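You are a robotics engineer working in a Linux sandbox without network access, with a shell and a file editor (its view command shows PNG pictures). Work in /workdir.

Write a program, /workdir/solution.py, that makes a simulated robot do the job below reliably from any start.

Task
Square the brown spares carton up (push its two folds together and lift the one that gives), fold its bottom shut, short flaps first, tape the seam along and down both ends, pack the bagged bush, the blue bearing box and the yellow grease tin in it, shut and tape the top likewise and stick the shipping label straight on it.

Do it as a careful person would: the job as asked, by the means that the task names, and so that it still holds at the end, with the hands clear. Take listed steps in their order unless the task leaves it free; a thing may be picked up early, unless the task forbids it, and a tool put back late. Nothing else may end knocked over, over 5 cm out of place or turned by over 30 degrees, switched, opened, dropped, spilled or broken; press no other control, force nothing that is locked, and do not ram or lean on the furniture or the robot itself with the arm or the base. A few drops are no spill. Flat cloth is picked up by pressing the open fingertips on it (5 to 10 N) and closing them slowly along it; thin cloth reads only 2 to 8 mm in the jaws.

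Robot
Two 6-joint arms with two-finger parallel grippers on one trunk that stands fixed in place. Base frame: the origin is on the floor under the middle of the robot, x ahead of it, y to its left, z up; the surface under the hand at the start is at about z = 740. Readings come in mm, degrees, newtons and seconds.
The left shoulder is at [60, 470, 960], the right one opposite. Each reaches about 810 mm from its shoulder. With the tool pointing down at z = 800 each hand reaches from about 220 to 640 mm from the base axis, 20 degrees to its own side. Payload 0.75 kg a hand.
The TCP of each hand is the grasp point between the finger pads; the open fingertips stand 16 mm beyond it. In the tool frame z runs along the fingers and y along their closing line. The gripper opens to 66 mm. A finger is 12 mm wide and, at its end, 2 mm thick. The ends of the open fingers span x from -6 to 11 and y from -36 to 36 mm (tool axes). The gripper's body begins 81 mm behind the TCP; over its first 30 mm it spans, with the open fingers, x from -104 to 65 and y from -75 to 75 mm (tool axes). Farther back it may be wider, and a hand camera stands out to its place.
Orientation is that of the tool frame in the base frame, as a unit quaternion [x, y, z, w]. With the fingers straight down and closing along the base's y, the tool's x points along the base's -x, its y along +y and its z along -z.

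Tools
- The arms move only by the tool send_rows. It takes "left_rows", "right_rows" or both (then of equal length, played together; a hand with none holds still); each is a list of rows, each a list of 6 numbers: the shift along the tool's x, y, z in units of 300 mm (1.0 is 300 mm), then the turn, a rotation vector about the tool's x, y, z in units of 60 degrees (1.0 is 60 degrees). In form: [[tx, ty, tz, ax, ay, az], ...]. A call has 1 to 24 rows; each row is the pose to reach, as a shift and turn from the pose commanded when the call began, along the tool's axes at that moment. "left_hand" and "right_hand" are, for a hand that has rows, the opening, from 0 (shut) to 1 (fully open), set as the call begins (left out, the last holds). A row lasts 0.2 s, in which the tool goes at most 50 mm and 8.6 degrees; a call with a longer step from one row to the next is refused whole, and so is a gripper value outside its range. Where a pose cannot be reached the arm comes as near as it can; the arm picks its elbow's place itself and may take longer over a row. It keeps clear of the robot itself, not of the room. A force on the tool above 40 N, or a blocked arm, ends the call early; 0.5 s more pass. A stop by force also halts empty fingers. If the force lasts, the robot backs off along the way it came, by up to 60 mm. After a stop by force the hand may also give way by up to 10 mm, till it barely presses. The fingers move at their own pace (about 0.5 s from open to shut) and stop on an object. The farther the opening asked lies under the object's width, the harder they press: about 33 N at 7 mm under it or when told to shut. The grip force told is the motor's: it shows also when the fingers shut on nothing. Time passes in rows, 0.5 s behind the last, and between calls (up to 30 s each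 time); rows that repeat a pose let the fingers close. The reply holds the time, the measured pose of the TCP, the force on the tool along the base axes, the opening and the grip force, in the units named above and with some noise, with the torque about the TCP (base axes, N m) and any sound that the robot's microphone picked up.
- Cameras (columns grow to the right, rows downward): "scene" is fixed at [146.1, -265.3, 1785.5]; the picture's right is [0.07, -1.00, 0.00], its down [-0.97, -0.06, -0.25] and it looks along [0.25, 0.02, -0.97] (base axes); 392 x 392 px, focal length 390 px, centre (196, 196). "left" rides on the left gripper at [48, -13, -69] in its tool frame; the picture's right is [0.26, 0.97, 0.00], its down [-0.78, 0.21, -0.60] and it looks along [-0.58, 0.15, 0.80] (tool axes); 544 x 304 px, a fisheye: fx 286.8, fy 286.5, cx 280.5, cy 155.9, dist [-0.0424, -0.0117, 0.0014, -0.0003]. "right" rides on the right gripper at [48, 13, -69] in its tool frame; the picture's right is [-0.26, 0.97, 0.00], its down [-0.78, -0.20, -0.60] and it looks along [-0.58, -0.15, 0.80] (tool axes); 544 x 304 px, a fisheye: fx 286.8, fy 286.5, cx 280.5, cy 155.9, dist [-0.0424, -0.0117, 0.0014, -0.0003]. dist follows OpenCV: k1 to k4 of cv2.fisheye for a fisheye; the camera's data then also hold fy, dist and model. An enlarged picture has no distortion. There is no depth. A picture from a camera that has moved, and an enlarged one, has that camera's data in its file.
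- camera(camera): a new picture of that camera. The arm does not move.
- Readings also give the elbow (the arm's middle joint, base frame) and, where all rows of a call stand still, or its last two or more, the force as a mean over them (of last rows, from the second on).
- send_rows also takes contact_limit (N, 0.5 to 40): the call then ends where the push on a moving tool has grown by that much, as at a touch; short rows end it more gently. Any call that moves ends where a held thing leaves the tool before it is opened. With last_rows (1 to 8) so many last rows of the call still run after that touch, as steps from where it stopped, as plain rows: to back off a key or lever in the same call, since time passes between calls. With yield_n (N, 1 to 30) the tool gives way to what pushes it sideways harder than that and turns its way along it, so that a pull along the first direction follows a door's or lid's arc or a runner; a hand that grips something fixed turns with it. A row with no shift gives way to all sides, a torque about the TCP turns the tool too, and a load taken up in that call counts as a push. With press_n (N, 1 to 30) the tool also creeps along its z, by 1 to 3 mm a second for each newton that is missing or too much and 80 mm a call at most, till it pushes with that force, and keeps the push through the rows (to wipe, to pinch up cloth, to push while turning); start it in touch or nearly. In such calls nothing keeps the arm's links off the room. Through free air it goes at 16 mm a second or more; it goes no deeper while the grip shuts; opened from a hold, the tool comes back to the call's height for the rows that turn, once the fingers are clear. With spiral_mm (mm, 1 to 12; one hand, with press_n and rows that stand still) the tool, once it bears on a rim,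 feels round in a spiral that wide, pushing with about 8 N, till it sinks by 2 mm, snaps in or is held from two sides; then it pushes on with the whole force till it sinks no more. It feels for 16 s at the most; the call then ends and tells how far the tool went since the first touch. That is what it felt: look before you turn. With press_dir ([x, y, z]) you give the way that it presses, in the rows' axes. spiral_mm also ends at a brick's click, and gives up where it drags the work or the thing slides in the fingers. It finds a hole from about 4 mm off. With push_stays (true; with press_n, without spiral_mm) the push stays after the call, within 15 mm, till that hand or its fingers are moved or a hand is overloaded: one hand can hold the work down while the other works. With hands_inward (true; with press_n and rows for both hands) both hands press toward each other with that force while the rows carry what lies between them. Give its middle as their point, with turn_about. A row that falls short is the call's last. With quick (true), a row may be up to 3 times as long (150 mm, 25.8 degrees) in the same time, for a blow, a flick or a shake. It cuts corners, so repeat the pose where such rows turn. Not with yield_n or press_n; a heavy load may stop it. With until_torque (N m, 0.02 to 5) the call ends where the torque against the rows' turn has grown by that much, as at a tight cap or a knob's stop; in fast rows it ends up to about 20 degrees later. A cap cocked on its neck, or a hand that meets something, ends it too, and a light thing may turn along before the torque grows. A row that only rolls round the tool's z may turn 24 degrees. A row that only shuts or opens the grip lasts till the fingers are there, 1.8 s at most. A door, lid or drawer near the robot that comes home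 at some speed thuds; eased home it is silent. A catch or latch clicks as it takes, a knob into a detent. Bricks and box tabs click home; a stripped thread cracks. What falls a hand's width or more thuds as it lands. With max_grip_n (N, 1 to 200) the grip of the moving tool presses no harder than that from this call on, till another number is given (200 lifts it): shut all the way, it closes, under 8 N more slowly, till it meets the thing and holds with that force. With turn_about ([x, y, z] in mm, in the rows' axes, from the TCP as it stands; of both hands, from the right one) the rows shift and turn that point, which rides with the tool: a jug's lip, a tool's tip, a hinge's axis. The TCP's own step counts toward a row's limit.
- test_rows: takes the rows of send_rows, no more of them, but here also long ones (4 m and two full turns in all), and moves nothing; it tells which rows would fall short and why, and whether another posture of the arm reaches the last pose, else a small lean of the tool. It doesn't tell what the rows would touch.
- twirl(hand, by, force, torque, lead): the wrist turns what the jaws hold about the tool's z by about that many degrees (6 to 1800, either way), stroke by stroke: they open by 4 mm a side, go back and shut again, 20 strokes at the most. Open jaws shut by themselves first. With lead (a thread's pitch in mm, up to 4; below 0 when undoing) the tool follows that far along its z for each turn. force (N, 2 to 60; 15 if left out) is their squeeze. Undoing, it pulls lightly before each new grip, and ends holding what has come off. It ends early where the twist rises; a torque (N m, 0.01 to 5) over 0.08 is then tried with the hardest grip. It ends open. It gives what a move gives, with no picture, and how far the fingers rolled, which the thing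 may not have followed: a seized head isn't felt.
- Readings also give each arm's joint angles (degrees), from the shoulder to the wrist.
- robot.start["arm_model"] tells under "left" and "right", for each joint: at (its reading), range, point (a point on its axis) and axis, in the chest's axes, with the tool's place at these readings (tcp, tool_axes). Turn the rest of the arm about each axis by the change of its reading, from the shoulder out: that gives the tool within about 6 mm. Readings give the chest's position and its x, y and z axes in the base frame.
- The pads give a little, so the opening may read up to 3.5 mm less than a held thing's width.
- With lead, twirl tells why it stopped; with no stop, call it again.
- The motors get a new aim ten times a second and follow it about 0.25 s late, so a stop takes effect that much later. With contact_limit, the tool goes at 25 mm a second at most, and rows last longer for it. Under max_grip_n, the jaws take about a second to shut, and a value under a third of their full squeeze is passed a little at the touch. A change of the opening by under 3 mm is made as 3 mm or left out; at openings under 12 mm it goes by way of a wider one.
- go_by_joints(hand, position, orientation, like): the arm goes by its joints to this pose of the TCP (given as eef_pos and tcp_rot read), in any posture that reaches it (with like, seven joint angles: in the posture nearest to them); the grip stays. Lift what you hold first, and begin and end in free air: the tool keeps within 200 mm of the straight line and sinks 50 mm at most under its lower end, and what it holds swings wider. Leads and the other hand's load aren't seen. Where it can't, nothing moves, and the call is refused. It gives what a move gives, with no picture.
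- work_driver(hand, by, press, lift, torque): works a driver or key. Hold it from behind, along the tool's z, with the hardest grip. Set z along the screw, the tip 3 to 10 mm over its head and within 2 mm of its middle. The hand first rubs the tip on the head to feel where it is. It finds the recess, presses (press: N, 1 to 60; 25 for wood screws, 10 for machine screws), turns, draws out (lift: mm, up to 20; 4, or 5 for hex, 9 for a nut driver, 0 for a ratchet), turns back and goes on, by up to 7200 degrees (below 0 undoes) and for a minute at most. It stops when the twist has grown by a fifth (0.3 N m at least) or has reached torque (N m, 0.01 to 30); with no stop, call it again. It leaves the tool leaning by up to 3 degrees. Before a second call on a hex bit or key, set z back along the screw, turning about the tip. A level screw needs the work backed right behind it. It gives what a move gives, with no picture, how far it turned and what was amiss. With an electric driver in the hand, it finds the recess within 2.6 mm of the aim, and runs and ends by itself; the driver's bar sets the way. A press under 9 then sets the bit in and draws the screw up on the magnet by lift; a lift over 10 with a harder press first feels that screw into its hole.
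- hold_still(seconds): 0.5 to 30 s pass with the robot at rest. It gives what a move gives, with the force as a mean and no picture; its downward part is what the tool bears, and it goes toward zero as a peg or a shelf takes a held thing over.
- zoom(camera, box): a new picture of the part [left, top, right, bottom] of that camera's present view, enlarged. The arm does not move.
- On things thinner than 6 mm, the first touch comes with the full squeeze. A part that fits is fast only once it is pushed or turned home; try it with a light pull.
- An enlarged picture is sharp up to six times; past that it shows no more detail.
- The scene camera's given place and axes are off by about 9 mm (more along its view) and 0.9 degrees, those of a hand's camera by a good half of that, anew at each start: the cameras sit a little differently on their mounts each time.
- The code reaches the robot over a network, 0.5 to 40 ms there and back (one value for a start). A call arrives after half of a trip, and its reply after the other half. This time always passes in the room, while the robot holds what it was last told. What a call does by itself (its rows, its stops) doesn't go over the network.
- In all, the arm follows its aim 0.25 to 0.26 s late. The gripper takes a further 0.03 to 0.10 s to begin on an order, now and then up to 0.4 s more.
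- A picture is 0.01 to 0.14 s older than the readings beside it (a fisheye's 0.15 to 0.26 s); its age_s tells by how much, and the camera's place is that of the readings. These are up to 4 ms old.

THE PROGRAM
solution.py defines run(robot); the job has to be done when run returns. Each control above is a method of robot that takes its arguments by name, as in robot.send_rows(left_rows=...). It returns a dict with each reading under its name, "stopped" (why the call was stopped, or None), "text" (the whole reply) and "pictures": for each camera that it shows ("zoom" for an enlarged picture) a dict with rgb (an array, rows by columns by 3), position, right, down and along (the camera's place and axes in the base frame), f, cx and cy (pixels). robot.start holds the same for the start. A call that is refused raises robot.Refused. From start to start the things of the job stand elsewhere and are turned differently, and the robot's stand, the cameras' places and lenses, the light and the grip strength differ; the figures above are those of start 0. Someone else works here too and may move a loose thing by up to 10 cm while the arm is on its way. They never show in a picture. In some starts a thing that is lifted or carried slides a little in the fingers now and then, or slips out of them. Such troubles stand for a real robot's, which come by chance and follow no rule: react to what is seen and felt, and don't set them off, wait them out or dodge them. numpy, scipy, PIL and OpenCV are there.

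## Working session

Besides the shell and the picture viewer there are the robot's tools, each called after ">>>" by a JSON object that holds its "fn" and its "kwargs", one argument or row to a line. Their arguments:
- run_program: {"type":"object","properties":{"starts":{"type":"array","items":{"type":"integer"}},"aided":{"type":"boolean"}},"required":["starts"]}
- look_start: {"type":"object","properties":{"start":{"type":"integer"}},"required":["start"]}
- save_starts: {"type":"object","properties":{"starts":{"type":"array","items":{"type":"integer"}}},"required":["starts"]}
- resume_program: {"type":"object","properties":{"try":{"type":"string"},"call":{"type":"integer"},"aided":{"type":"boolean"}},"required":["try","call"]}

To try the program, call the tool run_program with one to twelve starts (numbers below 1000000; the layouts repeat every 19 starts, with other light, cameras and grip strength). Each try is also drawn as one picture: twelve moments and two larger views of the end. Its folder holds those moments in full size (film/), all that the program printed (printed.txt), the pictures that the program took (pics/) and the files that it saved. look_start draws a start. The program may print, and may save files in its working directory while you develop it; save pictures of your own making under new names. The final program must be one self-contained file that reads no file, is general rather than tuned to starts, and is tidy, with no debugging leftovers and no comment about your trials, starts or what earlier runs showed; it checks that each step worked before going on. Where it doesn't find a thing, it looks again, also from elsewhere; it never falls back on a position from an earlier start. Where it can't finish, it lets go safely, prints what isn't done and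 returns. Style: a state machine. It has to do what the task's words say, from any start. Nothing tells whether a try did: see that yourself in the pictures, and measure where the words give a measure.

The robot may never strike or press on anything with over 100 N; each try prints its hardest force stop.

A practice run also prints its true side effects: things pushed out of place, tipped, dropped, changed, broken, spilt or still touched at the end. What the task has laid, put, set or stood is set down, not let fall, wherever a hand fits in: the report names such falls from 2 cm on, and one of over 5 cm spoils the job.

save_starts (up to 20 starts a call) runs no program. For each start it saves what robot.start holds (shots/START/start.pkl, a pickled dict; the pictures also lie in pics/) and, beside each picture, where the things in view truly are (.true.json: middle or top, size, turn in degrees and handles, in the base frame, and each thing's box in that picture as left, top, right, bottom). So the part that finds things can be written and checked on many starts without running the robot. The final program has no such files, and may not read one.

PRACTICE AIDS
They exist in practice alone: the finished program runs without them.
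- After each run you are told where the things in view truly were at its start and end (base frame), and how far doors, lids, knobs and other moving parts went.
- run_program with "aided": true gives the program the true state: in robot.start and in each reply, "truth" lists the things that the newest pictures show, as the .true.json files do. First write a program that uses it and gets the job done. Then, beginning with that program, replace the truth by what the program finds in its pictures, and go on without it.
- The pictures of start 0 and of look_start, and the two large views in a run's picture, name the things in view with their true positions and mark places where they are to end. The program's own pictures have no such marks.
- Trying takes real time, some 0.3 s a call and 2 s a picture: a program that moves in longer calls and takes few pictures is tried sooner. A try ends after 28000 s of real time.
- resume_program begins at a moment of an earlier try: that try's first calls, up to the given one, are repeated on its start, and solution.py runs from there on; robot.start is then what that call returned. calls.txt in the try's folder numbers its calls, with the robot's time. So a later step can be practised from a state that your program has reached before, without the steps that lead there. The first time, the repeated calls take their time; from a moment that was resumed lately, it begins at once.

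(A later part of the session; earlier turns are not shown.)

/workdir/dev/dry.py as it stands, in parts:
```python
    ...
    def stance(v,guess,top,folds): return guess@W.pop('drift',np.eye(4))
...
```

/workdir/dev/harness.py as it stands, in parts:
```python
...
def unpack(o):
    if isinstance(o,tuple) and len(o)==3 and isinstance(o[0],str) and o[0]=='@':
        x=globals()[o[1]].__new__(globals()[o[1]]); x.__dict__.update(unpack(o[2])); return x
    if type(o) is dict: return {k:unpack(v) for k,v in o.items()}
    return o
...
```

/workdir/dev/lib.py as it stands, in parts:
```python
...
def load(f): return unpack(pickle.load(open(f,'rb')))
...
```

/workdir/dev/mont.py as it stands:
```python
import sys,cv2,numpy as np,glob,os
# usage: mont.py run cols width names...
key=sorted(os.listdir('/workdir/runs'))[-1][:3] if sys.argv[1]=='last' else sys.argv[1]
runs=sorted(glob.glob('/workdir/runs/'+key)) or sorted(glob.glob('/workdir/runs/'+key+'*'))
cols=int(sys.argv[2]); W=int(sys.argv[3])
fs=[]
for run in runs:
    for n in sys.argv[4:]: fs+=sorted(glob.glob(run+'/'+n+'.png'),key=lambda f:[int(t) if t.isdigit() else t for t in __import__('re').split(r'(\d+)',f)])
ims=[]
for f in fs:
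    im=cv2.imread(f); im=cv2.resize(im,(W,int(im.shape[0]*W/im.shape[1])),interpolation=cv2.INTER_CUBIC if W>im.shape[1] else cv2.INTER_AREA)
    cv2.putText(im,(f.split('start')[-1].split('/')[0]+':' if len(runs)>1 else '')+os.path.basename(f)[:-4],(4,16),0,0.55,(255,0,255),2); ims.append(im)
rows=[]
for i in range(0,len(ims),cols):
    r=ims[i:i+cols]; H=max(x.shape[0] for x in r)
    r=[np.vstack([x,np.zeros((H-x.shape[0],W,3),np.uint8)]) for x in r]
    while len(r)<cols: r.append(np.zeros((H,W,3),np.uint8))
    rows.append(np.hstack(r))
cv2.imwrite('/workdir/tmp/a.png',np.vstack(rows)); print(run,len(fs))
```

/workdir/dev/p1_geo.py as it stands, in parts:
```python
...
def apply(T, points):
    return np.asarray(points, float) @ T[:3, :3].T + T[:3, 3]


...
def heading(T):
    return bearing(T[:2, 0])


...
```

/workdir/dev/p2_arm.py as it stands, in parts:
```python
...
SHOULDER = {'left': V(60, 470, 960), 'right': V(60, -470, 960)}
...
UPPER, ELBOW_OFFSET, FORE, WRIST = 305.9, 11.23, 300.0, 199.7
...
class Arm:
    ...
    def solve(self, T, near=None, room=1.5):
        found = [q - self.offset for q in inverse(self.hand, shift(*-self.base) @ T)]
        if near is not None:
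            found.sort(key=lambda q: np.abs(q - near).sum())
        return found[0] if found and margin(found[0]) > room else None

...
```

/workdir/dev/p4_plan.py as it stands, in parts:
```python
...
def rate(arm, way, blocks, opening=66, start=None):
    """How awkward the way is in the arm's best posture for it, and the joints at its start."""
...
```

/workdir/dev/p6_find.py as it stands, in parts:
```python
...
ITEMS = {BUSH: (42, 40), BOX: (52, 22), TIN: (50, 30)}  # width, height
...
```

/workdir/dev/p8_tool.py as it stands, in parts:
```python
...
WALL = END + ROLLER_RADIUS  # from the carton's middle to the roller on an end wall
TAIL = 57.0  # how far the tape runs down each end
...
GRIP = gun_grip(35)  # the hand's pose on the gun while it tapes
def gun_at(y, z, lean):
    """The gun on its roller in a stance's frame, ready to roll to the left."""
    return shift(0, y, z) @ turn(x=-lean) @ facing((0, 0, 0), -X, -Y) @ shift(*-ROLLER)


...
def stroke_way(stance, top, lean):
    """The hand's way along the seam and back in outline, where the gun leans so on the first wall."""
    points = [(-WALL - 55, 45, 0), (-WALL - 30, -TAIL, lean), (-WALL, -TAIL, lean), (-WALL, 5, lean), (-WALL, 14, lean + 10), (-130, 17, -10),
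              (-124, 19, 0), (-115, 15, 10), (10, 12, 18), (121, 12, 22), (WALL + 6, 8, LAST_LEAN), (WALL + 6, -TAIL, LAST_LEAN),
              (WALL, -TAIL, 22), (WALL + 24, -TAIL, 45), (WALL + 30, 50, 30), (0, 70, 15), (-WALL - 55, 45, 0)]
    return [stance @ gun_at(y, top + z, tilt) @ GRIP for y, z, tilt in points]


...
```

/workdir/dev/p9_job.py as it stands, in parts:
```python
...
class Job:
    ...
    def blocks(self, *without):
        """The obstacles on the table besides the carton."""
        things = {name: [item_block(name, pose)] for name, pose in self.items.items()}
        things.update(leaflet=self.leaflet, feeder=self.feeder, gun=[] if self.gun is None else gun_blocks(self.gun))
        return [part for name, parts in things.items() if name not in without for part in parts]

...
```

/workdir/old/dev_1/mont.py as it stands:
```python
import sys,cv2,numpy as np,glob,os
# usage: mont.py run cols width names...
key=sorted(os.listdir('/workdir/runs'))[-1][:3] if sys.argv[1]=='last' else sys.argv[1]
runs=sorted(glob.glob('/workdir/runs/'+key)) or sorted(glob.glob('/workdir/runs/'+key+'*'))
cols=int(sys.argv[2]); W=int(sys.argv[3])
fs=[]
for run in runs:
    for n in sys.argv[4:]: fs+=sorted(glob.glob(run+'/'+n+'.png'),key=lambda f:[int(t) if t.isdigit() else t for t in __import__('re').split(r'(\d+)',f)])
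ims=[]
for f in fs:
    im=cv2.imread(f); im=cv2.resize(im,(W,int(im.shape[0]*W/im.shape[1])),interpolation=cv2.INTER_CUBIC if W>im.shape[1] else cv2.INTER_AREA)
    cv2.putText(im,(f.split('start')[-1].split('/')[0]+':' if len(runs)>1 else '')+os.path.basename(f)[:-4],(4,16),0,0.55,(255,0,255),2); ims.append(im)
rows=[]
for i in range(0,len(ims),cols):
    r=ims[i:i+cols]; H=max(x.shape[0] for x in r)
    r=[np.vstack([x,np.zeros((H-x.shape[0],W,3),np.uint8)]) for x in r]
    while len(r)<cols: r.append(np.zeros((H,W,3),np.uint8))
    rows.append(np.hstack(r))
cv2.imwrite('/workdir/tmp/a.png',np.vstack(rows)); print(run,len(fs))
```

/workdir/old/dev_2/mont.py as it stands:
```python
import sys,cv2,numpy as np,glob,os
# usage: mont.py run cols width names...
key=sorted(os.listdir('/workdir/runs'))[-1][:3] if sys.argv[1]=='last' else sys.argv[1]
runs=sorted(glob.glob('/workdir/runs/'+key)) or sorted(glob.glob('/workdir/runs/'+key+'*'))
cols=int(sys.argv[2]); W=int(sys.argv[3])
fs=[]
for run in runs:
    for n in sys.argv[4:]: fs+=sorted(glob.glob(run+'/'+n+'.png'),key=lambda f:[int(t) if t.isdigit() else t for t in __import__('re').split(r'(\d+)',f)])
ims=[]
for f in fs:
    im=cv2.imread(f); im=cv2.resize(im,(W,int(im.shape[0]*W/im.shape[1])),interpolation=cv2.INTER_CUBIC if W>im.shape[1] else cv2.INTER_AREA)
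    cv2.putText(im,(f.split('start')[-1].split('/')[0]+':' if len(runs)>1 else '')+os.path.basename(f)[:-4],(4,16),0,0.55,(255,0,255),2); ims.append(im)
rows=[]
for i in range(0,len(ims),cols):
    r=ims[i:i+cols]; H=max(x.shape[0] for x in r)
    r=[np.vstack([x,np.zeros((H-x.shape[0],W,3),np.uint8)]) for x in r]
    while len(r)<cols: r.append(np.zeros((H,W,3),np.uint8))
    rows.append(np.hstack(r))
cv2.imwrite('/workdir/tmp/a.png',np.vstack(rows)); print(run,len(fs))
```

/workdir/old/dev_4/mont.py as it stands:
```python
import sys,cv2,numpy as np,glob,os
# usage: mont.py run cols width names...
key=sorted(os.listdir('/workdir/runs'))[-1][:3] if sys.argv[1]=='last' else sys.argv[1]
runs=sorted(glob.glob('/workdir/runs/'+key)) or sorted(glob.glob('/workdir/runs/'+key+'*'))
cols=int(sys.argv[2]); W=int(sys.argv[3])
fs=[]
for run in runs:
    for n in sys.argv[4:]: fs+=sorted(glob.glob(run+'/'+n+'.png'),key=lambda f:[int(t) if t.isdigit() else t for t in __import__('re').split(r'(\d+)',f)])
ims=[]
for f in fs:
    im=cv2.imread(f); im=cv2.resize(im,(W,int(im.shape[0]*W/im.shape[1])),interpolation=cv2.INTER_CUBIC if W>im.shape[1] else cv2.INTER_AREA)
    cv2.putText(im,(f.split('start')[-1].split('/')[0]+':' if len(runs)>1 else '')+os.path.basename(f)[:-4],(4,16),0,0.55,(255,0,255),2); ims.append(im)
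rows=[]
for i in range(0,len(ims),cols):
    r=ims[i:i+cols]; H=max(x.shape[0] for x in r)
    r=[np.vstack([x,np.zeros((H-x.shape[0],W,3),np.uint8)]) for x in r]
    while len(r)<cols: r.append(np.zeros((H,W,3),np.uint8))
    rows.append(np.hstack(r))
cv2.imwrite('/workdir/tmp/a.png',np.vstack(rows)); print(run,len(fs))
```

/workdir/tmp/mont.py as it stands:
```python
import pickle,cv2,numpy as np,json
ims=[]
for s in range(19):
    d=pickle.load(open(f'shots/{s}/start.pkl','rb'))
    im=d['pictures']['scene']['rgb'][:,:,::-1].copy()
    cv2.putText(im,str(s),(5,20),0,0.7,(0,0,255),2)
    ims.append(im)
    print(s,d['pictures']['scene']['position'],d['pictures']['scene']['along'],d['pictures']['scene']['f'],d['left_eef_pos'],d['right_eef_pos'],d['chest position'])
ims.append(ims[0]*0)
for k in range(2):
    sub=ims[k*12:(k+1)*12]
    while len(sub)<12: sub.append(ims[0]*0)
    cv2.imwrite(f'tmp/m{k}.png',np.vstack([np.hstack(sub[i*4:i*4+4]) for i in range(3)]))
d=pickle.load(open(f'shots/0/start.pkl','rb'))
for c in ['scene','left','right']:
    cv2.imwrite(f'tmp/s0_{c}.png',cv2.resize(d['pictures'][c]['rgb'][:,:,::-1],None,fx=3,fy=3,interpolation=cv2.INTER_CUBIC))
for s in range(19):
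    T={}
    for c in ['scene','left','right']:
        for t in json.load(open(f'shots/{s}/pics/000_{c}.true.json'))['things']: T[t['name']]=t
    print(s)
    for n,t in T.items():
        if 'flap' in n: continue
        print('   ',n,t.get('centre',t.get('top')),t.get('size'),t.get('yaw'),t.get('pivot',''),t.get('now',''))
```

View /workdir/tmp/a.png

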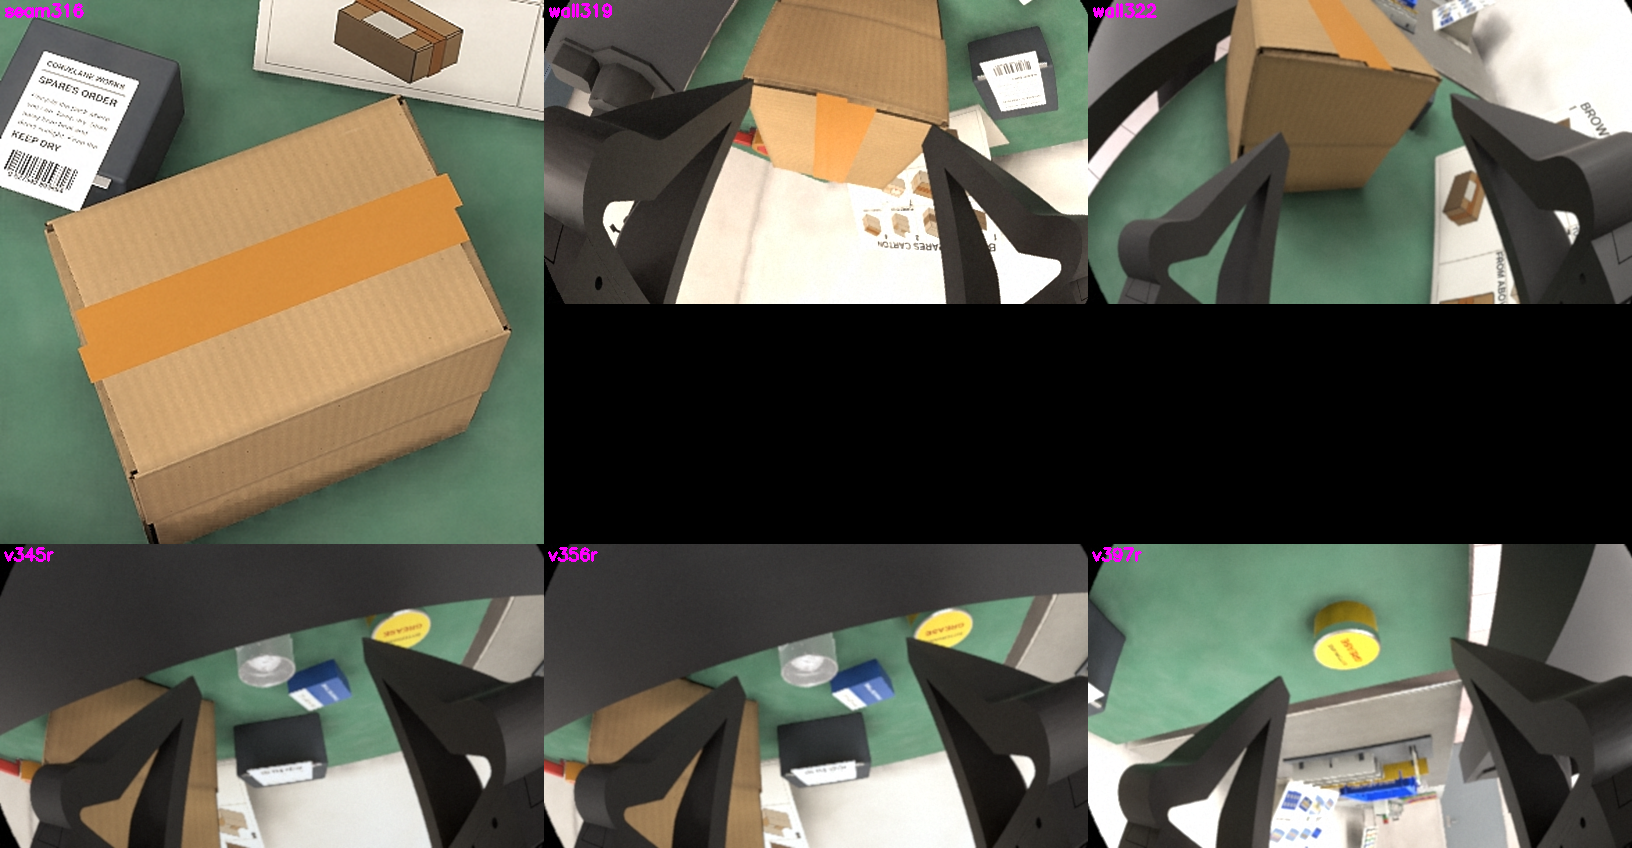

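```bash
cd /workdir && grep -E "^# [0-9]|gun in hand|gun after|TAPE" runs/073_start8/log.txt | cut -c1-150; echo; for s in 1 2 4 6 9 11 17 16; do echo "start $s"; grep -E "gun in hand|gun after|TAPE|stuck" runs/073_start$s/log.txt | cut -c1-110; done
```

```text
   gun in hand: roller [  1.2  -2.5 -38. ] [-4.2 -0.6  0.6  1.  13.2 -0. ]
# 268 [-165.7  -57.   -35. ] [0. 0.] roller [   0.4 -167.9  -56.8] w 21.8 felt 0.0 L [ -2.  97. 205.]
# 269 [-141.7  -57.   -35. ] [0. 0.] roller [  -1.4 -142.8  -58.2] w 21.8 felt 0.1 L [ -2.  97. 205.]
# 270 [-135.7  -57.   -35. ] [5. 0.] roller [  -1.2 -136.1  -56.6] w 21.8 felt 3.4 L [ -2.  97. 205.]
# 271 [-135.7  -57.   -35. ] [7.4 0. ] roller [  -1.  -131.8  -56.1] w 22.4 felt 4.1 L [ -1.  97. 205.]
# 272 [-135.7  -40.   -35. ] [7.4 0. ] roller [  -1.3 -124.3  -37.1] w 23.5 felt 3.8 L [ -1.  97. 205.]
# 273 [-135.7  -20.   -35. ] [7.4 0. ] roller [  -0.8 -124.6  -16.7] w 23.5 felt 3.4 L [ -2.  97. 205.]
# 274 [-135.7   -4.   -35. ] [7.4 0. ] roller [  -1.  -124.7   -0.1] w 23.5 felt 3.1 L [ -2.  97. 205.]
# 276 [-111.8   19.    10. ] [0. 0.] roller [   2.5 -111.7   22.2] w 21.8 felt 0.1 L [ -2.  97. 205.]
# 277 [-111.8   14.    10. ] [ 0. -9.] roller [  -3.8 -110.6   12. ] w 21.8 felt -0.5 L [ -1.  97. 205.]
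# 278 [-75.  12.  14.] [ 0. -9.] roller [ -4.6 -79.8  11.5] w 21.8 felt 1.5 L [ -1.  97. 206.]
# 279 [-30.   11.5  17. ] [ 0. -9.] roller [ -0.1 -37.1  11.2] w 21.8 felt 2.7 L [ -1.  97. 206.]
# 280 [10.  11.2 18. ] [ 0. -9.] roller [-0.9  2.1 11. ] w 21.8 felt -2.6 L [ -1.  97. 206.]
# 285 [50.  11.3 20. ] [ 0. -9.] roller [-0.3 43.4 10.7] w 21.8 felt -2.8 L [ 66.  96. 205.]
# 286 [90.  10.7 22. ] [ 0. -9.] roller [-1.1 84.9 11.2] w 21.8 felt -3.4 L [ 66.  96. 205.]
# 287 [125.2  11.2  22. ] [ 0. -9.] roller [ -1.4 120.   10.3] w 21.8 felt -3.4 L [ 66.  96. 204.]
# 288 [125.2  14.   26. ] [0. 0.] roller [ -1.  126.4  14.1] w 21.8 felt -0.2 L [ 66.  96. 204.]
# 290 [137.9 -14.   59. ] [0. 0.] roller [ -0.5 138.1 -13.2] w 21.8 felt -0.1 L [ 66.  96. 204.]
# 291 [131.9 -14.   59. ] [-5.  0.] roller [ -2.6 130.9 -14.9] w 22.8 felt 3.5 L [ 66.  96. 204.]
# 292 [131.9 -30.   59. ] [-5.  0.] roller [ -2.2 130.2 -22.4] w 22.8 felt 3.0 L [ 66.  96. 204.]
# 293 [131.9 -45.   59. ] [-5.  0.] roller [ -2.2 128.9 -42. ] w 22.8 felt 2.6 L [ 66.  96. 204.]
# 294 [131.9 -57.   59. ] [-5.  0.] roller [ -1.6 129.3 -52.8] w 22.8 felt 3.1 L [ 66.  96. 204.]
# 296 [140.3 -52.   22. ] [-3.  0.] roller [ -0.7 138.7 -47.7] w 23.1 felt 1.1 L [ 66.  96. 204.]
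# 297 [158.3 -52.   45. ] [0. 0.] roller [ -1.1 159.6 -50.1] w 23.1 felt -0.3 L [ 66.  95. 204.]
# 298 [164.3  50.   30. ] [0. 0.] roller [  0.6 163.9  49.1] w 23.1 felt -0.4 L [ 66.  95. 204.]
# 299 [-190.7   45.     0. ] [0. 0.] roller [  -0.8 -194.6   46.6] w 23.1 felt 0.3 L [ 66.  95. 204.]
   gun after [-2.3 -2.  -2.8  1.5  0.7 -2.3]
TAPE [100.   0.   0.]

start 1
   gun in hand: roller [ -2.2  -5.  -35.3] [-1.6  0.1  2.3  2.  12.7 -0.6]
   gun after [-2.3 -2.6  3.6  0.1  3.1 -0.8]
TAPE [100.   90.9 100. ]
start 2
   gun in hand: roller [-2.5 -1.5 -9.5] [ 1.  -1.1  3.7 -0.2  3.9 -0.3]
   gun after [-2.7 -3.  -4.   2.1 -0.7  0.3]
TAPE [100. 100. 100.]
start 4
   gun in hand: roller [ 0.4 -2.  -2.2] [-1.  -2.   1.2  1.   1.5  0.6]
   gun after [-1.4  0.2  1.4  1.5  2.7 -1. ]
TAPE [100. 100. 100.]
   gun in hand: roller [-2.3 -6.  -7.2] [-1.  -1.   4.7  1.1  3.9 -1.3]
TROUBLE tape the roller is stuck on the seam | expect:113 < on_top:1673 < run:1685 < tape:2124
TAPE [ 16.9   0.  100. ]
   gun in hand: roller [ 0.5 -2.4 -1.2] [-1.5 -1.3  1.2  1.2  1.2  0.3]
   gun after [ 0.9 -0.3  6.  -0.2  6.5 -1.4]
TAPE [100. 100. 100.]
start 6
   gun in hand: roller [ -4.1  -2.6 -13. ] [ 0.6 -0.7  7.  -0.3  6.  -0.9]
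TROUBLE tape the roller is stuck on the seam | expect:113 < on_top:1673 < run:1685 < tape:2124
TAPE [0. 0. 0.]
   gun in hand: roller [ -3.   -3.7 -12.5] [-0.1  0.1  5.3  0.9  5.6 -0.9]
   gun after [ 1.6 -1.7  6.  -0.8  5.9 -2.4]
TAPE [100.   90.9 100. ]
   gun in hand: roller [-1.6 -2.8 -6.1] [-0.3 -0.8  3.4  1.   3.1 -0.1]
TROUBLE tape the roller is stuck on the seam | expect:113 < on_top:1673 < run:1685 < tape:2124
TAPE [  8.5   0.  100. ]
   gun in hand: roller [-1.9 -2.3  5.1] [ 0.5 -1.1  1.7  1.7 -1.   0.5]
   gun after [ 1.7 -1.4  7.5 -0.4  9.6 -3.6]
TAPE [100. 100. 100.]
start 9
   gun in hand: roller [  0.5  -1.  -26.8] [-0.7 -0.2 -0.7  0.7  8.7  0.2]
   gun after False
TAPE [100.  100.   18.2]
TAPE [0. 0. 0.]
   gun in hand: roller [-4.1 -4.8 -6. ] [ 1.4 -3.1  5.5  0.7  3.3 -0.2]
   gun after [-0.8 -2.3  3.1  1.5  3.5 -1.6]
TAPE [100. 100. 100.]
start 11
   gun in hand: roller [-1.8 -1.  -1.5] [ 1.3 -1.1  1.5  0.8  0.8  0.5]
   gun after [-1.6 -2.4  0.9  1.1  4.3 -0.6]
TAPE [100. 100. 100.]
   gun in hand: roller [-1.2 -3.2 -1.1] [ 0.1 -2.4  1.8  1.3  1.1  0.5]
   gun after [ 1.8 -0.   7.4 -2.5 16.2 -4.5]
TAPE [100. 100. 100.]
start 17
   gun in hand: roller [  2.6   0.6 -13.8] [-2.2  0.1 -0.7  0.7  4.8  0.7]
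   gun after [-2.3 -0.7 -0.9  0.   4.8  0.4]
TAPE [100.  100.   90.9]
   gun in hand: roller [ 0.2 -3.2 -1.4] [-2.3 -2.8  3.4  1.2  2.1  0.5]
   gun after [-1.1 -2.1  3.1  1.1  5.7 -1.4]
TAPE [100.  100.   90.9]
start 16
   gun in hand: roller [-0.3  3.  -1. ] [ 0.9 -1.   0.5 -0.1  0.4  1.4]
   gun after [-1.4 -2.2  0.2  1.   3.3 -0.8]
TAPE [100. 100. 100.]
```

```bash
cd /workdir && python3 - <<'E'
import re,glob
for f in sorted(glob.glob('runs/0[67]*_start*/log.txt')):
    cur=None
    for l in open(f):
        if 'gun in hand' in l:
            m=re.findall(r'-?\d+\.?\d*',l); cur=dict(piv=float(m[7]),a={},b={},g=None,lean=None)
        if cur is None: continue
        if 'INHAND' in l: cur['g']=l.split()[-1]
        m=re.match(r'# \d+ \[\s*(\S+)\s+(\S+)\s+(\S+)\s*\] \[\s*(\S+)\s+(\S+)\s*\] roller \[\s*(\S+)\s+(\S+)\s+(\S+)\s*\] w (\S+) felt (\S+)',l)
        if m:
            y,z,lean,fy,fz,rx,ry,rz,w,felt=map(float,m.groups())
            if abs(fy)>=5:
                cur['a' if fy>0 else 'b'][z]=(felt,w)
                if fy>0: cur['lean']=lean
        if l.startswith('TAPE'):
            s=lambda d:' '.join('%.1f'%v[0] for v in d.values())+' w%.1f'%max([v[1] for v in d.values()]+[0])
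            print(f.split('/')[1],'g',cur['g'],'piv',cur['piv'],'lean',cur['lean'],'| R',s(cur['a']),'| L',s(cur['b']),'|',l.strip()[5:]); cur=None
E
```

```text
Traceback (most recent call last):
  File "<stdin>", line 6, in <module>
IndexError: list index out of range
```

```bash
cd /workdir && cat > tmp/strokes.py <<'E'
import re,glob,sys
for f in sorted(glob.glob('runs/%s_start*/log.txt'%sys.argv[1])):
    cur=None
    for l in open(f):
        if 'gun in hand' in l:
            m=re.findall(r'-?\d+\.?\d*',l); cur=dict(piv=float(m[7]) if len(m)>7 else None,a={},b={},g=None,lean=None)
        if cur is None: continue
        if 'INHAND' in l: cur['g']=l.split()[-1]
        m=re.match(r'# \d+ \[\s*(\S+)\s+(\S+)\s+(\S+?)\s*\] \[\s*(\S+)\s+(\S+?)\s*\] roller \[\s*(\S+)\s+(\S+)\s+(\S+?)\s*\] w (\S+) felt (\S+)',l)
        if m:
            y,z,lean,fy,fz,rx,ry,rz,w,felt=map(float,m.groups())
            if abs(fy)>=5:
                cur['a' if fy>0 else 'b'][z]=(felt,w)
                if fy>0: cur['lean']=lean
        if l.startswith('TAPE'):
            s=lambda d:' '.join('%.1f'%v[0] for v in d.values())+' w%.1f'%max([v[1] for v in d.values()]+[0])
            print(f.split('/')[1],'g',cur['g'],'piv',cur['piv'],'lean',cur['lean'],'| R',s(cur['a']),'| L',s(cur['b']),'|',l.strip()[5:]); cur=None
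E
python3 tmp/strokes.py '0[67]*'
```

```text
060_start14 g 33.1 piv None lean -35.0 | R 5.4 5.5 5.2 5.2 w22.2 | L 5.3 5.0 5.1 4.9 w22.5 | [100. 100. 100.]
069_start14 g 32.5 piv None lean -35.0 | R 5.7 5.7 5.9 6.0 w21.9 | L 5.1 4.7 4.7 4.9 w22.5 | [100. 100. 100.]
070_start0 g 32.7 piv None lean -35.0 | R 5.2 5.4 5.3 5.6 w22.0 | L 5.1 5.2 5.5 4.9 w22.2 | [100. 100. 100.]
070_start0 g 33.2 piv None lean -35.0 | R 5.9 5.4 5.3 5.7 w22.0 | L 5.5 5.0 4.9 5.1 w22.2 | [100. 100. 100.]
070_start13 g 27.6 piv None lean -35.0 | R 4.8 5.1 5.4 5.0 w22.1 | L  w0.0 | [0. 0. 0.]
070_start3 g 23.5 piv None lean -35.0 | R 4.2 3.4 3.4 3.2 w22.9 | L  w0.0 | [0. 0. 0.]
070_start5 g 21.4 piv None lean -35.0 | R 5.2 4.6 4.4 3.7 w23.5 | L 3.1 3.6 3.4 3.2 w22.4 | [100. 100. 100.]
070_start5 g 22.1 piv None lean -35.0 | R 5.5 5.0 5.0 5.4 w22.4 | L 3.0 3.0 3.0 3.0 w23.1 | [100. 100. 100.]
070_start7 g 30.4 piv None lean -35.0 | R 5.1 5.0 5.4 5.2 w22.7 | L 4.8 4.7 4.3 4.8 w23.0 | [100. 100. 100.]
070_start7 g 30.9 piv None lean -35.0 | R 5.4 6.0 5.6 5.5 w22.4 | L 4.0 4.9 4.5 4.4 w23.2 | [100. 100. 100.]
073_start1 g 24.8 piv 12.7 lean -35.0 | R 4.4 3.9 4.1 3.6 w23.1 | L 3.1 2.9 3.2 3.4 w22.8 | [100.   90.9 100. ]
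073_start11 g 28.6 piv 0.8 lean -35.0 | R 5.0 4.3 4.6 3.9 w22.3 | L 3.9 3.8 4.2 4.2 w22.3 | [100. 100. 100.]
073_start11 g 29.3 piv 1.1 lean -35.0 | R 5.7 5.4 5.8 5.7 w22.6 | L 4.8 3.8 4.0 4.0 w23.2 | [100. 100. 100.]
073_start16 g 33.5 piv 0.4 lean -35.0 | R 5.5 5.2 4.9 5.1 w22.1 | L 5.1 4.8 4.8 4.7 w22.5 | [100. 100. 100.]
073_start17 g 33.6 piv 4.8 lean -35.0 | R 5.1 5.0 5.6 5.3 w21.9 | L 5.6 4.5 4.0 4.7 w22.6 | [100.  100.   90.9]
073_start17 g 33.2 piv 2.1 lean -35.0 | R 5.6 6.8 6.3 6.3 w22.0 | L 4.9 5.4 5.0 5.4 w23.0 | [100.  100.   90.9]
073_start2 g 32.7 piv 3.9 lean -35.0 | R 5.1 5.4 5.1 5.5 w21.9 | L 5.5 5.5 5.2 5.4 w22.8 | [100. 100. 100.]
073_start4 g 32.8 piv 1.5 lean -35.0 | R 5.5 5.3 5.5 5.1 w21.8 | L 5.0 4.6 4.6 5.1 w22.6 | [100. 100. 100.]
073_start4 g 33.2 piv 3.9 lean -35.0 | R 6.1 5.6 6.0 5.4 w22.2 | L  w0.0 | [ 16.9   0.  100. ]
073_start4 g 33.7 piv 1.2 lean -35.0 | R 5.9 6.1 5.3 5.8 w22.2 | L 4.9 5.0 4.1 4.3 w23.0 | [100. 100. 100.]
073_start6 g 31.5 piv 6.0 lean -35.0 | R 5.2 5.4 5.7 5.5 w22.0 | L  w0.0 | [0. 0. 0.]
073_start6 g 31.1 piv 5.6 lean -35.0 | R 7.1 6.1 5.2 5.1 w21.8 | L 5.4 5.0 5.5 5.2 w22.3 | [100.   90.9 100. ]
073_start6 g 30.4 piv 3.1 lean -35.0 | R 6.7 5.9 5.7 5.9 w22.0 | L  w0.0 | [  8.5   0.  100. ]
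073_start6 g 30.6 piv -1.0 lean -35.0 | R 5.3 5.4 5.1 5.4 w22.1 | L 5.1 4.6 4.7 4.7 w22.6 | [100. 100. 100.]
073_start8 g 20.3 piv 13.2 lean -35.0 | R 4.1 3.8 3.4 3.1 w23.5 | L 3.5 3.0 2.6 3.1 w22.8 | [100.   0.   0.]
073_start9 g 33.1 piv 8.7 lean -35.0 | R 5.6 5.5 5.7 5.7 w22.1 | L 5.9 5.8 4.8 5.1 w22.4 | [100.  100.   18.2]
073_start9 g 33.5 piv 3.3 lean -35.0 | R 5.2 5.9 5.5 5.6 w22.0 | L 4.9 5.2 4.5 4.9 w22.4 | [100. 100. 100.]
```

```bash
cd /workdir && ls runs/073_start9 | grep -E "^(wall|seam).*png" | tr '\n' ' '; ls runs/073_start6 | grep -E "^(wall|seam).*png" | tr '\n' ' '; grep -E "^# [0-9]|gun in hand|gun after|TAPE|STOP|SLID|TROUBLE|^== " runs/073_start9/log.txt | cut -c1-130 | sed -n '/== tape/,/TAPE/p' | head -48
```

```text
seam242.png seam482.png seam591.png wall245.png wall248.png wall485.png wall488.png wall594.png wall597.png seam226.png seam337.png seam565.png seam662.png wall229.png wall232.png wall340.png wall343.png wall568.png wall571.png wall665.png wall668.png == tape #185 t 277
   gun in hand: roller [  0.5  -1.  -26.8] [-0.7 -0.2 -0.7  0.7  8.7  0.2]
# 190 [-165.7  -57.   -35. ] [0. 0.] roller [  -2.1 -168.3  -54.1] w 21.8 felt -0.1 L [  2.  96. 204.]
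# 191 [-141.7  -57.   -35. ] [0. 0.] roller [  -2.  -144.2  -54.4] w 21.8 felt -0.2 L [  2.  96. 204.]
# 192 [-135.7  -57.   -35. ] [5. 0.] roller [  -0.6 -134.5  -53.7] w 21.8 felt 3.7 L [  2.  96. 204.]
# 193 [-135.7  -57.   -35. ] [7. 0.] roller [  -0.6 -134.2  -54.1] w 21.8 felt 4.3 L [  2.  96. 204.]
# 194 [-135.7  -57.   -35. ] [8.3 0. ] roller [  -1.2 -132.8  -53.1] w 21.8 felt 5.6 L [  2.  96. 204.]
# 195 [-135.7  -40.   -35. ] [8.3 0. ] roller [  -2.8 -127.5  -35.3] w 22.0 felt 4.9 L [  0.  96. 205.]
# 196 [-135.7  -40.   -35. ] [8.9 0. ] roller [  -2.6 -127.4  -34.7] w 22.0 felt 5.5 L [  0.  96. 206.]
# 197 [-135.7  -20.   -35. ] [8.9 0. ] roller [  -1.4 -125.3  -15.8] w 22.0 felt 4.9 L [  0.  96. 206.]
# 198 [-135.7  -20.   -35. ] [9.5 0. ] roller [  -0.9 -125.7  -14. ] w 22.0 felt 4.6 L [  0.  96. 206.]
# 199 [-135.7  -20.   -35. ] [10.4  0. ] roller [  -0.8 -125.5  -13.8] w 22.0 felt 5.7 L [  0.  96. 206.]
# 200 [-135.7   -4.   -35. ] [10.4  0. ] roller [  -0.7 -123.3    1.1] w 22.1 felt 5.7 L [  0.  96. 206.]
# 202 [-110.6   19.    10. ] [0. 0.] roller [   0.  -114.2   24.1] w 21.8 felt -0.1 L [  0.  96. 204.]
# 203 [-110.6   14.    10. ] [ 0. -9.] roller [  -7.  -112.4   12.9] w 21.8 felt 0.2 L [  0.  96. 204.]
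# 204 [-75.   12.9  14. ] [ 0. -9.] roller [ -5.1 -78.5   9.7] w 21.8 felt 0.9 L [  0.  96. 204.]
# 205 [-30.    9.7  17. ] [ 0. -9.] roller [ -2.3 -40.2   9.5] w 21.8 felt 2.9 L [  0.  96. 204.]
# 206 [10.   9.5 18. ] [ 0. -9.] roller [-1.8  2.8  9.1] w 21.8 felt -2.4 L [  0.  96. 204.]
# 211 [50.   8.6 20. ] [ 0. -9.] roller [-3.  43.5  8.2] w 21.8 felt -2.1 L [ 67.  96. 203.]
# 212 [90.   8.2 22. ] [ 0. -9.] roller [-3.1 84.7  7.5] w 21.8 felt -2.5 L [ 67.  96. 203.]
# 213 [126.4   7.5  22. ] [ 0. -9.] roller [ -2.  119.    7.1] w 21.8 felt -3.1 L [ 67.  96. 203.]
# 214 [126.4  14.   26. ] [0. 0.] roller [  0.6 123.9  16.9] w 21.8 felt 0.1 L [ 67.  96. 203.]
# 216 [139.1 -14.   59. ] [0. 0.] roller [ -1.2 144.8  -9.2] w 21.8 felt 1.4 L [ 67.  96. 203.]
# 217 [133.1 -14.   59. ] [-5.  0.] roller [ -0.8 139.5 -14.4] w 22.3 felt 5.9 L [ 67.  96. 203.]
# 218 [133.1 -30.   59. ] [-5.  0.] roller [ -2.1 136.7 -26. ] w 22.4 felt 5.8 L [ 67.  96. 203.]
# 219 [133.1 -45.   59. ] [-5.  0.] roller [ -2.2 136.7 -39.3] w 22.4 felt 4.8 L [ 67.  96. 203.]
# 220 [133.1 -57.   59. ] [-5.  0.] roller [ -1.7 136.9 -51.4] w 22.4 felt 5.1 L [ 67.  96. 203.]
# 222 [151.5 -52.   22. ] [-3.  0.] roller [  3.2 144.8 -44.1] w 22.4 felt 0.8 L [ 67.  96. 202.]
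# 223 [169.5 -52.   45. ] [0. 0.] roller [  0.3 167.1 -48.4] w 22.4 felt -0.0 L [ 67.  96. 203.]
# 224 [175.5  50.   30. ] [0. 0.] roller [ -0.4 173.8  50.2] w 22.4 felt 0.1 L [ 67.  96. 203.]
# 225 [-190.7   45.     0. ] [0. 0.] roller [  -2.4 -193.8   49.6] w 22.0 felt 0.2 L [ 67.  96. 203.]
   gun after False
== return_gun #226 t 359
== check_tape #238 t 385
TAPE [100.  100.   18.2]
== tape #459 t 733
SLID
  STOP #468 stopped in row 3 (right hand): the force on the tool passed its limit at 40 N (the readings are from after the stop); 
TROUBLE tape stopped in row 3 (right hand): the force on the tool passed its limit at 40 N (the readings are from after the stop);
== check_tape #480 t 770
TAPE [0. 0. 0.]
== tape #537 t 864
   gun in hand: roller [-4.1 -4.8 -6. ] [ 1.4 -3.1  5.5  0.7  3.3 -0.2]
# 542 [-165.7  -57.   -35. ] [0. 0.] roller [   2.2 -165.2  -55.2] w 21.8 felt -0.1 L [  1.  95. 121.]
# 543 [-141.7  -57.   -35. ] [0. 0.] roller [   1.3 -141.9  -55.5] w 21.8 felt -0.2 L [  1.  95. 121.]
# 544 [-135.7  -57.   -35. ] [5. 0.] roller [   0.7 -135.5  -56.5] w 21.8 felt 4.1 L [  1.  95. 121.]
# 545 [-135.7  -57.   -35. ] [6.5 0. ] roller [   0.8 -134.5  -56. ] w 21.8 felt 5.2 L [  1.  95. 121.]
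# 546 [-135.7  -40.   -35. ] [6.5 0. ] roller [  -2.4 -133.5  -43. ] w 22.0 felt 5.9 L [  1.  95. 121.]
```

```bash
cd /workdir && python3 dev/mont.py 073_start9 3 544 seam242 wall245 wall248 v185r v226r v460r 2>&1 | tail -1; ls runs/073_start9 | grep -E "^v(18|22|45|46).*png" | tr '\n' ' '; cp tmp/a.png tmp/b.png; python3 dev/mont.py 073_start6 4 420 seam226 wall232 seam565 wall571 | tail -1;  grep -E "^# [0-9]|stuck" runs/073_start6/log.txt | grep -B4 stuck | cut -c1-130;  grep -E "^# [0-9]|stuck" runs/073_start4/log.txt | grep -B4 stuck | cut -c1-130
```

```text
/workdir/runs/073_start9 4
v187r.png v188z.png v226r.png v461r.png /workdir/runs/073_start6 4
# 204 [-135.7   -4.   -35. ] [6.9 0. ] roller [  -1.4 -132.4   -3.9] w 22.0 felt 5.5 L [  2.  94. 206.]
# 206 [-110.7   19.    10. ] [0. 0.] roller [   2.4 -110.7   23.4] w 21.8 felt -0.2 L [  3.  94. 206.]
# 207 [-110.7   14.    10. ] [ 0. -9.] roller [  -6.4 -116.8   10.5] w 21.8 felt 1.0 L [  3.  94. 206.]
# 208 [-75.   10.5  14. ] [ 0. -9.] roller [  -6.4 -106.    13.6] w 22.1 felt 6.6 L [  3.  94. 206.]
TROUBLE tape the roller is stuck on the seam | expect:113 < on_top:1673 < run:1685 < tape:2124
--
# 543 [-135.7   -4.   -35. ] [7.2 0. ] roller [  -1.2 -131.5   -3.5] w 22.0 felt 5.9 L [  9.  94. 122.]
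# 545 [-110.5   19.    10. ] [0. 0.] roller [   1.  -110.8   21.9] w 21.8 felt 0.1 L [  9.  94. 122.]
# 546 [-110.5   14.    10. ] [ 0. -9.] roller [  -3.8 -113.8   11. ] w 21.8 felt 0.7 L [  9.  94. 122.]
# 547 [-75.  11.  14.] [ 0. -9.] roller [  -7.5 -110.1    5.5] w 22.6 felt 6.8 L [  9.  94. 122.]
TROUBLE tape the roller is stuck on the seam | expect:113 < on_top:1673 < run:1685 < tape:2124
# 506 [-135.7   -4.   -35. ] [8.2 0. ] roller [  -1.2 -129.2   -2.7] w 22.2 felt 5.4 L [ 10.  94. 122.]
# 508 [-107.3   19.    10. ] [0. 0.] roller [   0.8 -106.7   21.7] w 21.8 felt -0.4 L [ 10.  94. 122.]
# 509 [-107.3   14.    10. ] [ 0. -9.] roller [  -4.4 -110.7   12.4] w 21.8 felt 0.7 L [ 10.  94. 122.]
# 510 [-75.   12.4  14. ] [ 0. -9.] roller [ -2.7 -97.2  11.7] w 21.8 felt 3.3 L [ 11.  94. 122.]
TROUBLE tape the roller is stuck on the seam | expect:113 < on_top:1673 < run:1685 < tape:2124
```

View /workdir/tmp/b.png

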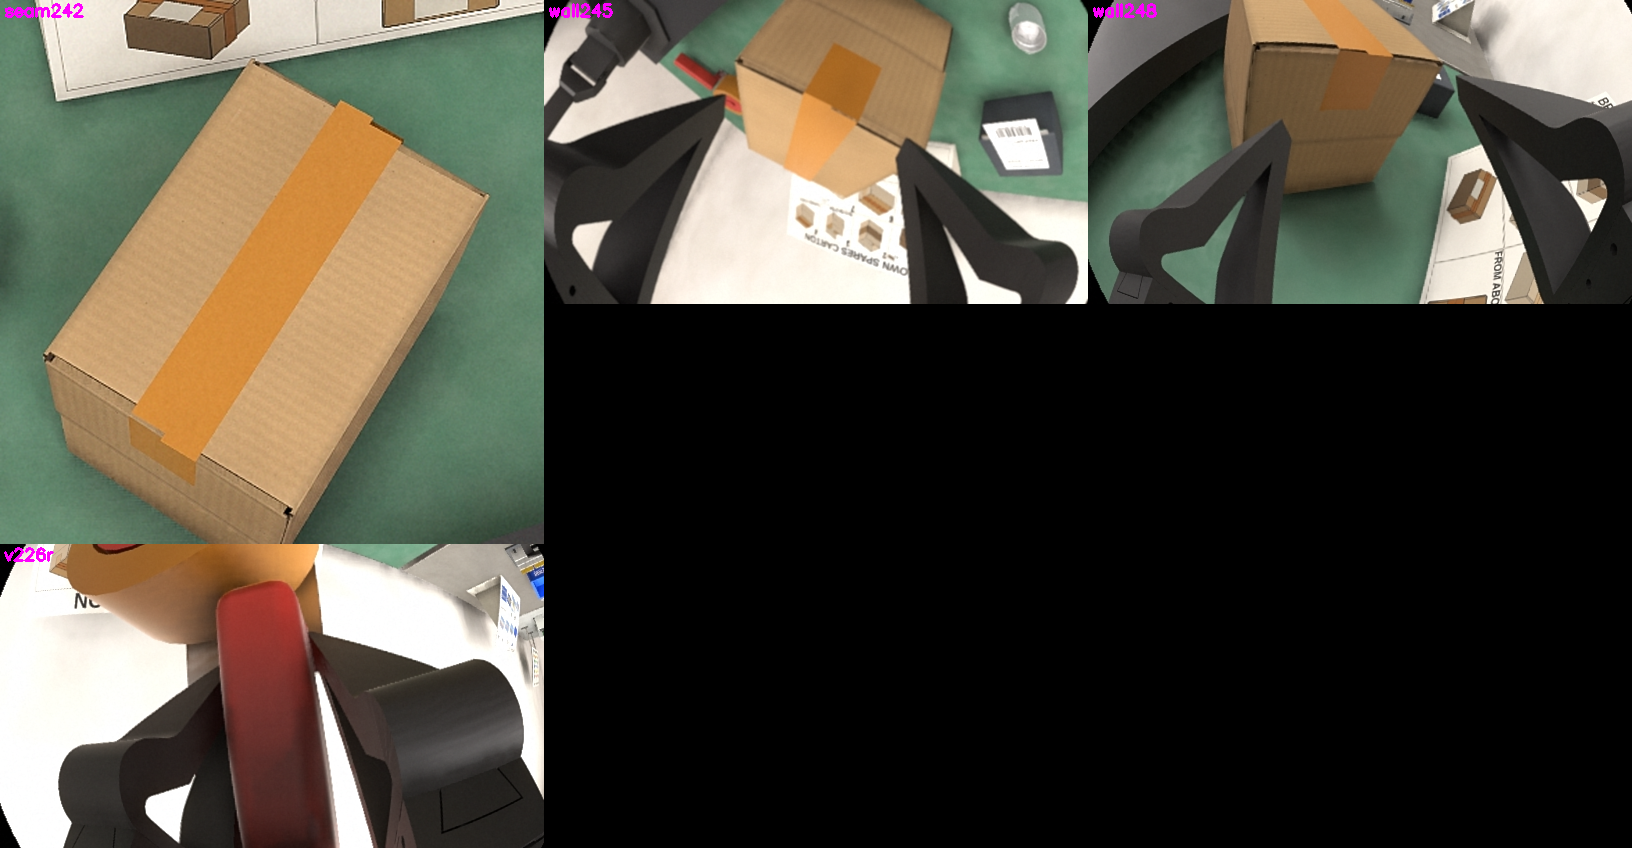

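View /workdir/tmp/a.png

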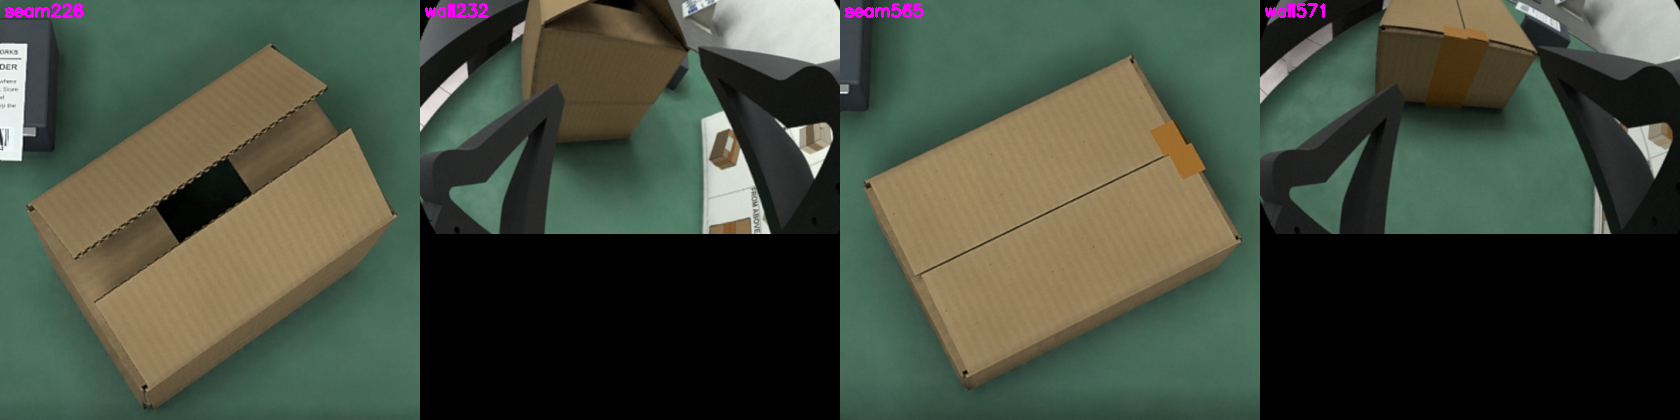

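```bash
cd /workdir && cat > tmp/e1.py <<'E'
exec(open('/workdir/dev/lib.py').read())
for run,ck in (('073_start8','ck_263_tape'),('073_start6','ck_185_tape'),('073_start9','ck_537_tape'),('073_start2','ck_230_tape')):
    import glob
    f=sorted(glob.glob(f'runs/{run}/ck_*_tape.pkl'))
    f=[x for x in f if 'check' not in x][-1]
    n,p,st=pickle.load(open(f,'rb')); job=unpack(p); arm=job.rig.arm['right']
    print(f,job.stance[:2,3].round(),round(heading(job.stance)),job.top)
    for lean in (-25,-35,-45,-50,-55):
        way=stroke_way(job.stance,job.top,lean)
        print(lean,round(min(999,rate(arm,way,job.blocks('gun',*ITEMS),22)[0])),[arm.solve(T,arm.goal).round() if arm.solve(T,arm.goal) is not None else None for T in way[1:3]])
    for L in (59,63,67,72):
        T=job.stance@gun_at(WALL+6,job.top-TAIL,L)@GRIP; w=apply(T,-WRIST*Z)-SHOULDER['right']-arm.base
        T=job.stance@gun_at(WALL+6,job.top+8,L)@GRIP; w2=apply(T,-WRIST*Z)-SHOULDER['right']-arm.base
        print('  last',L,norm(w[:2]).round(),norm(w).round(),norm(w2).round())
E
python3 tmp/e1.py
```

```text
runs/073_start8/ck_263_tape.pkl [ 356. -183.] 35 191.3
-25 38 [array([-10.,   5., 110.,  69.,  54., -77.]), array([ -7.,   2., 115.,  70.,  50., -77.])]
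-35 38 [array([-15.,  13., 106.,  72.,  61., -76.]), array([-11.,   9., 111.,  74.,  58., -76.])]
-45 39 [array([-18.,  21., 102.,  75.,  68., -73.]), array([-15.,  17., 108.,  77.,  66., -75.])]
-50 39 [array([-19.,  25., 100.,  77.,  71., -72.]), array([-16.,  21., 106.,  79.,  69., -74.])]
-55 39 [array([-20.,  29.,  98.,  78.,  74., -70.]), array([-18.,  25., 104.,  80.,  72., -73.])]
  last 59 507.0 515.0 531.0
  last 63 517.0 523.0 536.0
  last 67 526.0 530.0 541.0
  last 72 537.0 538.0 546.0
runs/073_start6/ck_607_tape.pkl [ 357. -190.] 27 109.0
-25 98 [array([-14.,   8., 126.,  87.,  46., -94.]), array([-10.,   5., 130.,  91.,  43., -96.])]
-35 98 [array([-19.,  16., 121.,  86.,  55., -91.]), array([-16.,  13., 126.,  90.,  52., -93.])]
-45 98 [array([-23.,  25., 116.,  86.,  63., -87.]), array([-20.,  22., 121.,  90.,  61., -90.])]
-50 98 [array([-25.,  29., 113.,  86.,  66., -85.]), array([-22.,  27., 118.,  89.,  64., -88.])]
-55 98 [array([-26.,  34., 110.,  86.,  70., -83.]), array([-23.,  31., 116.,  89.,  68., -86.])]
  last 59 541.0 541.0 546.0
  last 63 551.0 551.0 554.0
  last 67 561.0 561.0 562.0
  last 72 571.0 573.0 572.0
runs/073_start9/ck_537_tape.pkl [ 355. -187.] 29 109.0
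-25 96 [array([-12.,   9., 125.,  83.,  48., -91.]), array([ -8.,   6., 129.,  87.,  45., -93.])]
-35 96 [array([-17.,  17., 119.,  82.,  57., -88.]), array([-14.,  14., 124.,  86.,  54., -90.])]
-45 97 [array([-21.,  26., 114.,  82.,  64., -84.]), array([-18.,  23., 119.,  86.,  62., -87.])]
-50 97 [array([-22.,  31., 111.,  82.,  68., -82.]), array([-19.,  28., 117.,  86.,  66., -85.])]
-55 97 [array([-23.,  35., 108.,  82.,  71., -80.]), array([-21.,  32., 114.,  86.,  70., -83.])]
  last 59 538.0 538.0 543.0
  last 63 548.0 548.0 551.0
  last 67 558.0 558.0 559.0
  last 72 568.0 570.0 569.0
runs/073_start2/ck_230_tape.pkl [ 341. -187.] 34 191.3
-25 41 [array([-11.,   2., 115.,  69.,  53., -70.]), array([ -8.,  -2., 119.,  70.,  49., -69.])]
-35 41 [array([-16.,  10., 111.,  72.,  61., -69.]), array([-13.,   6., 116.,  74.,  58., -70.])]
-45 41 [array([-19.,  18., 107.,  75.,  67., -67.]), array([-16.,  14., 113.,  77.,  65., -69.])]
-50 41 [array([-21.,  22., 105.,  76.,  71., -66.]), array([-18.,  18., 111.,  78.,  68., -68.])]
-55 41 [array([-22.,  26., 103.,  77.,  74., -65.]), array([-19.,  22., 109.,  80.,  71., -67.])]
  last 59 513.0 522.0 537.0
  last 63 524.0 529.0 543.0
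  last 67 533.0 536.0 548.0
  last 72 544.0 545.0 553.0
```

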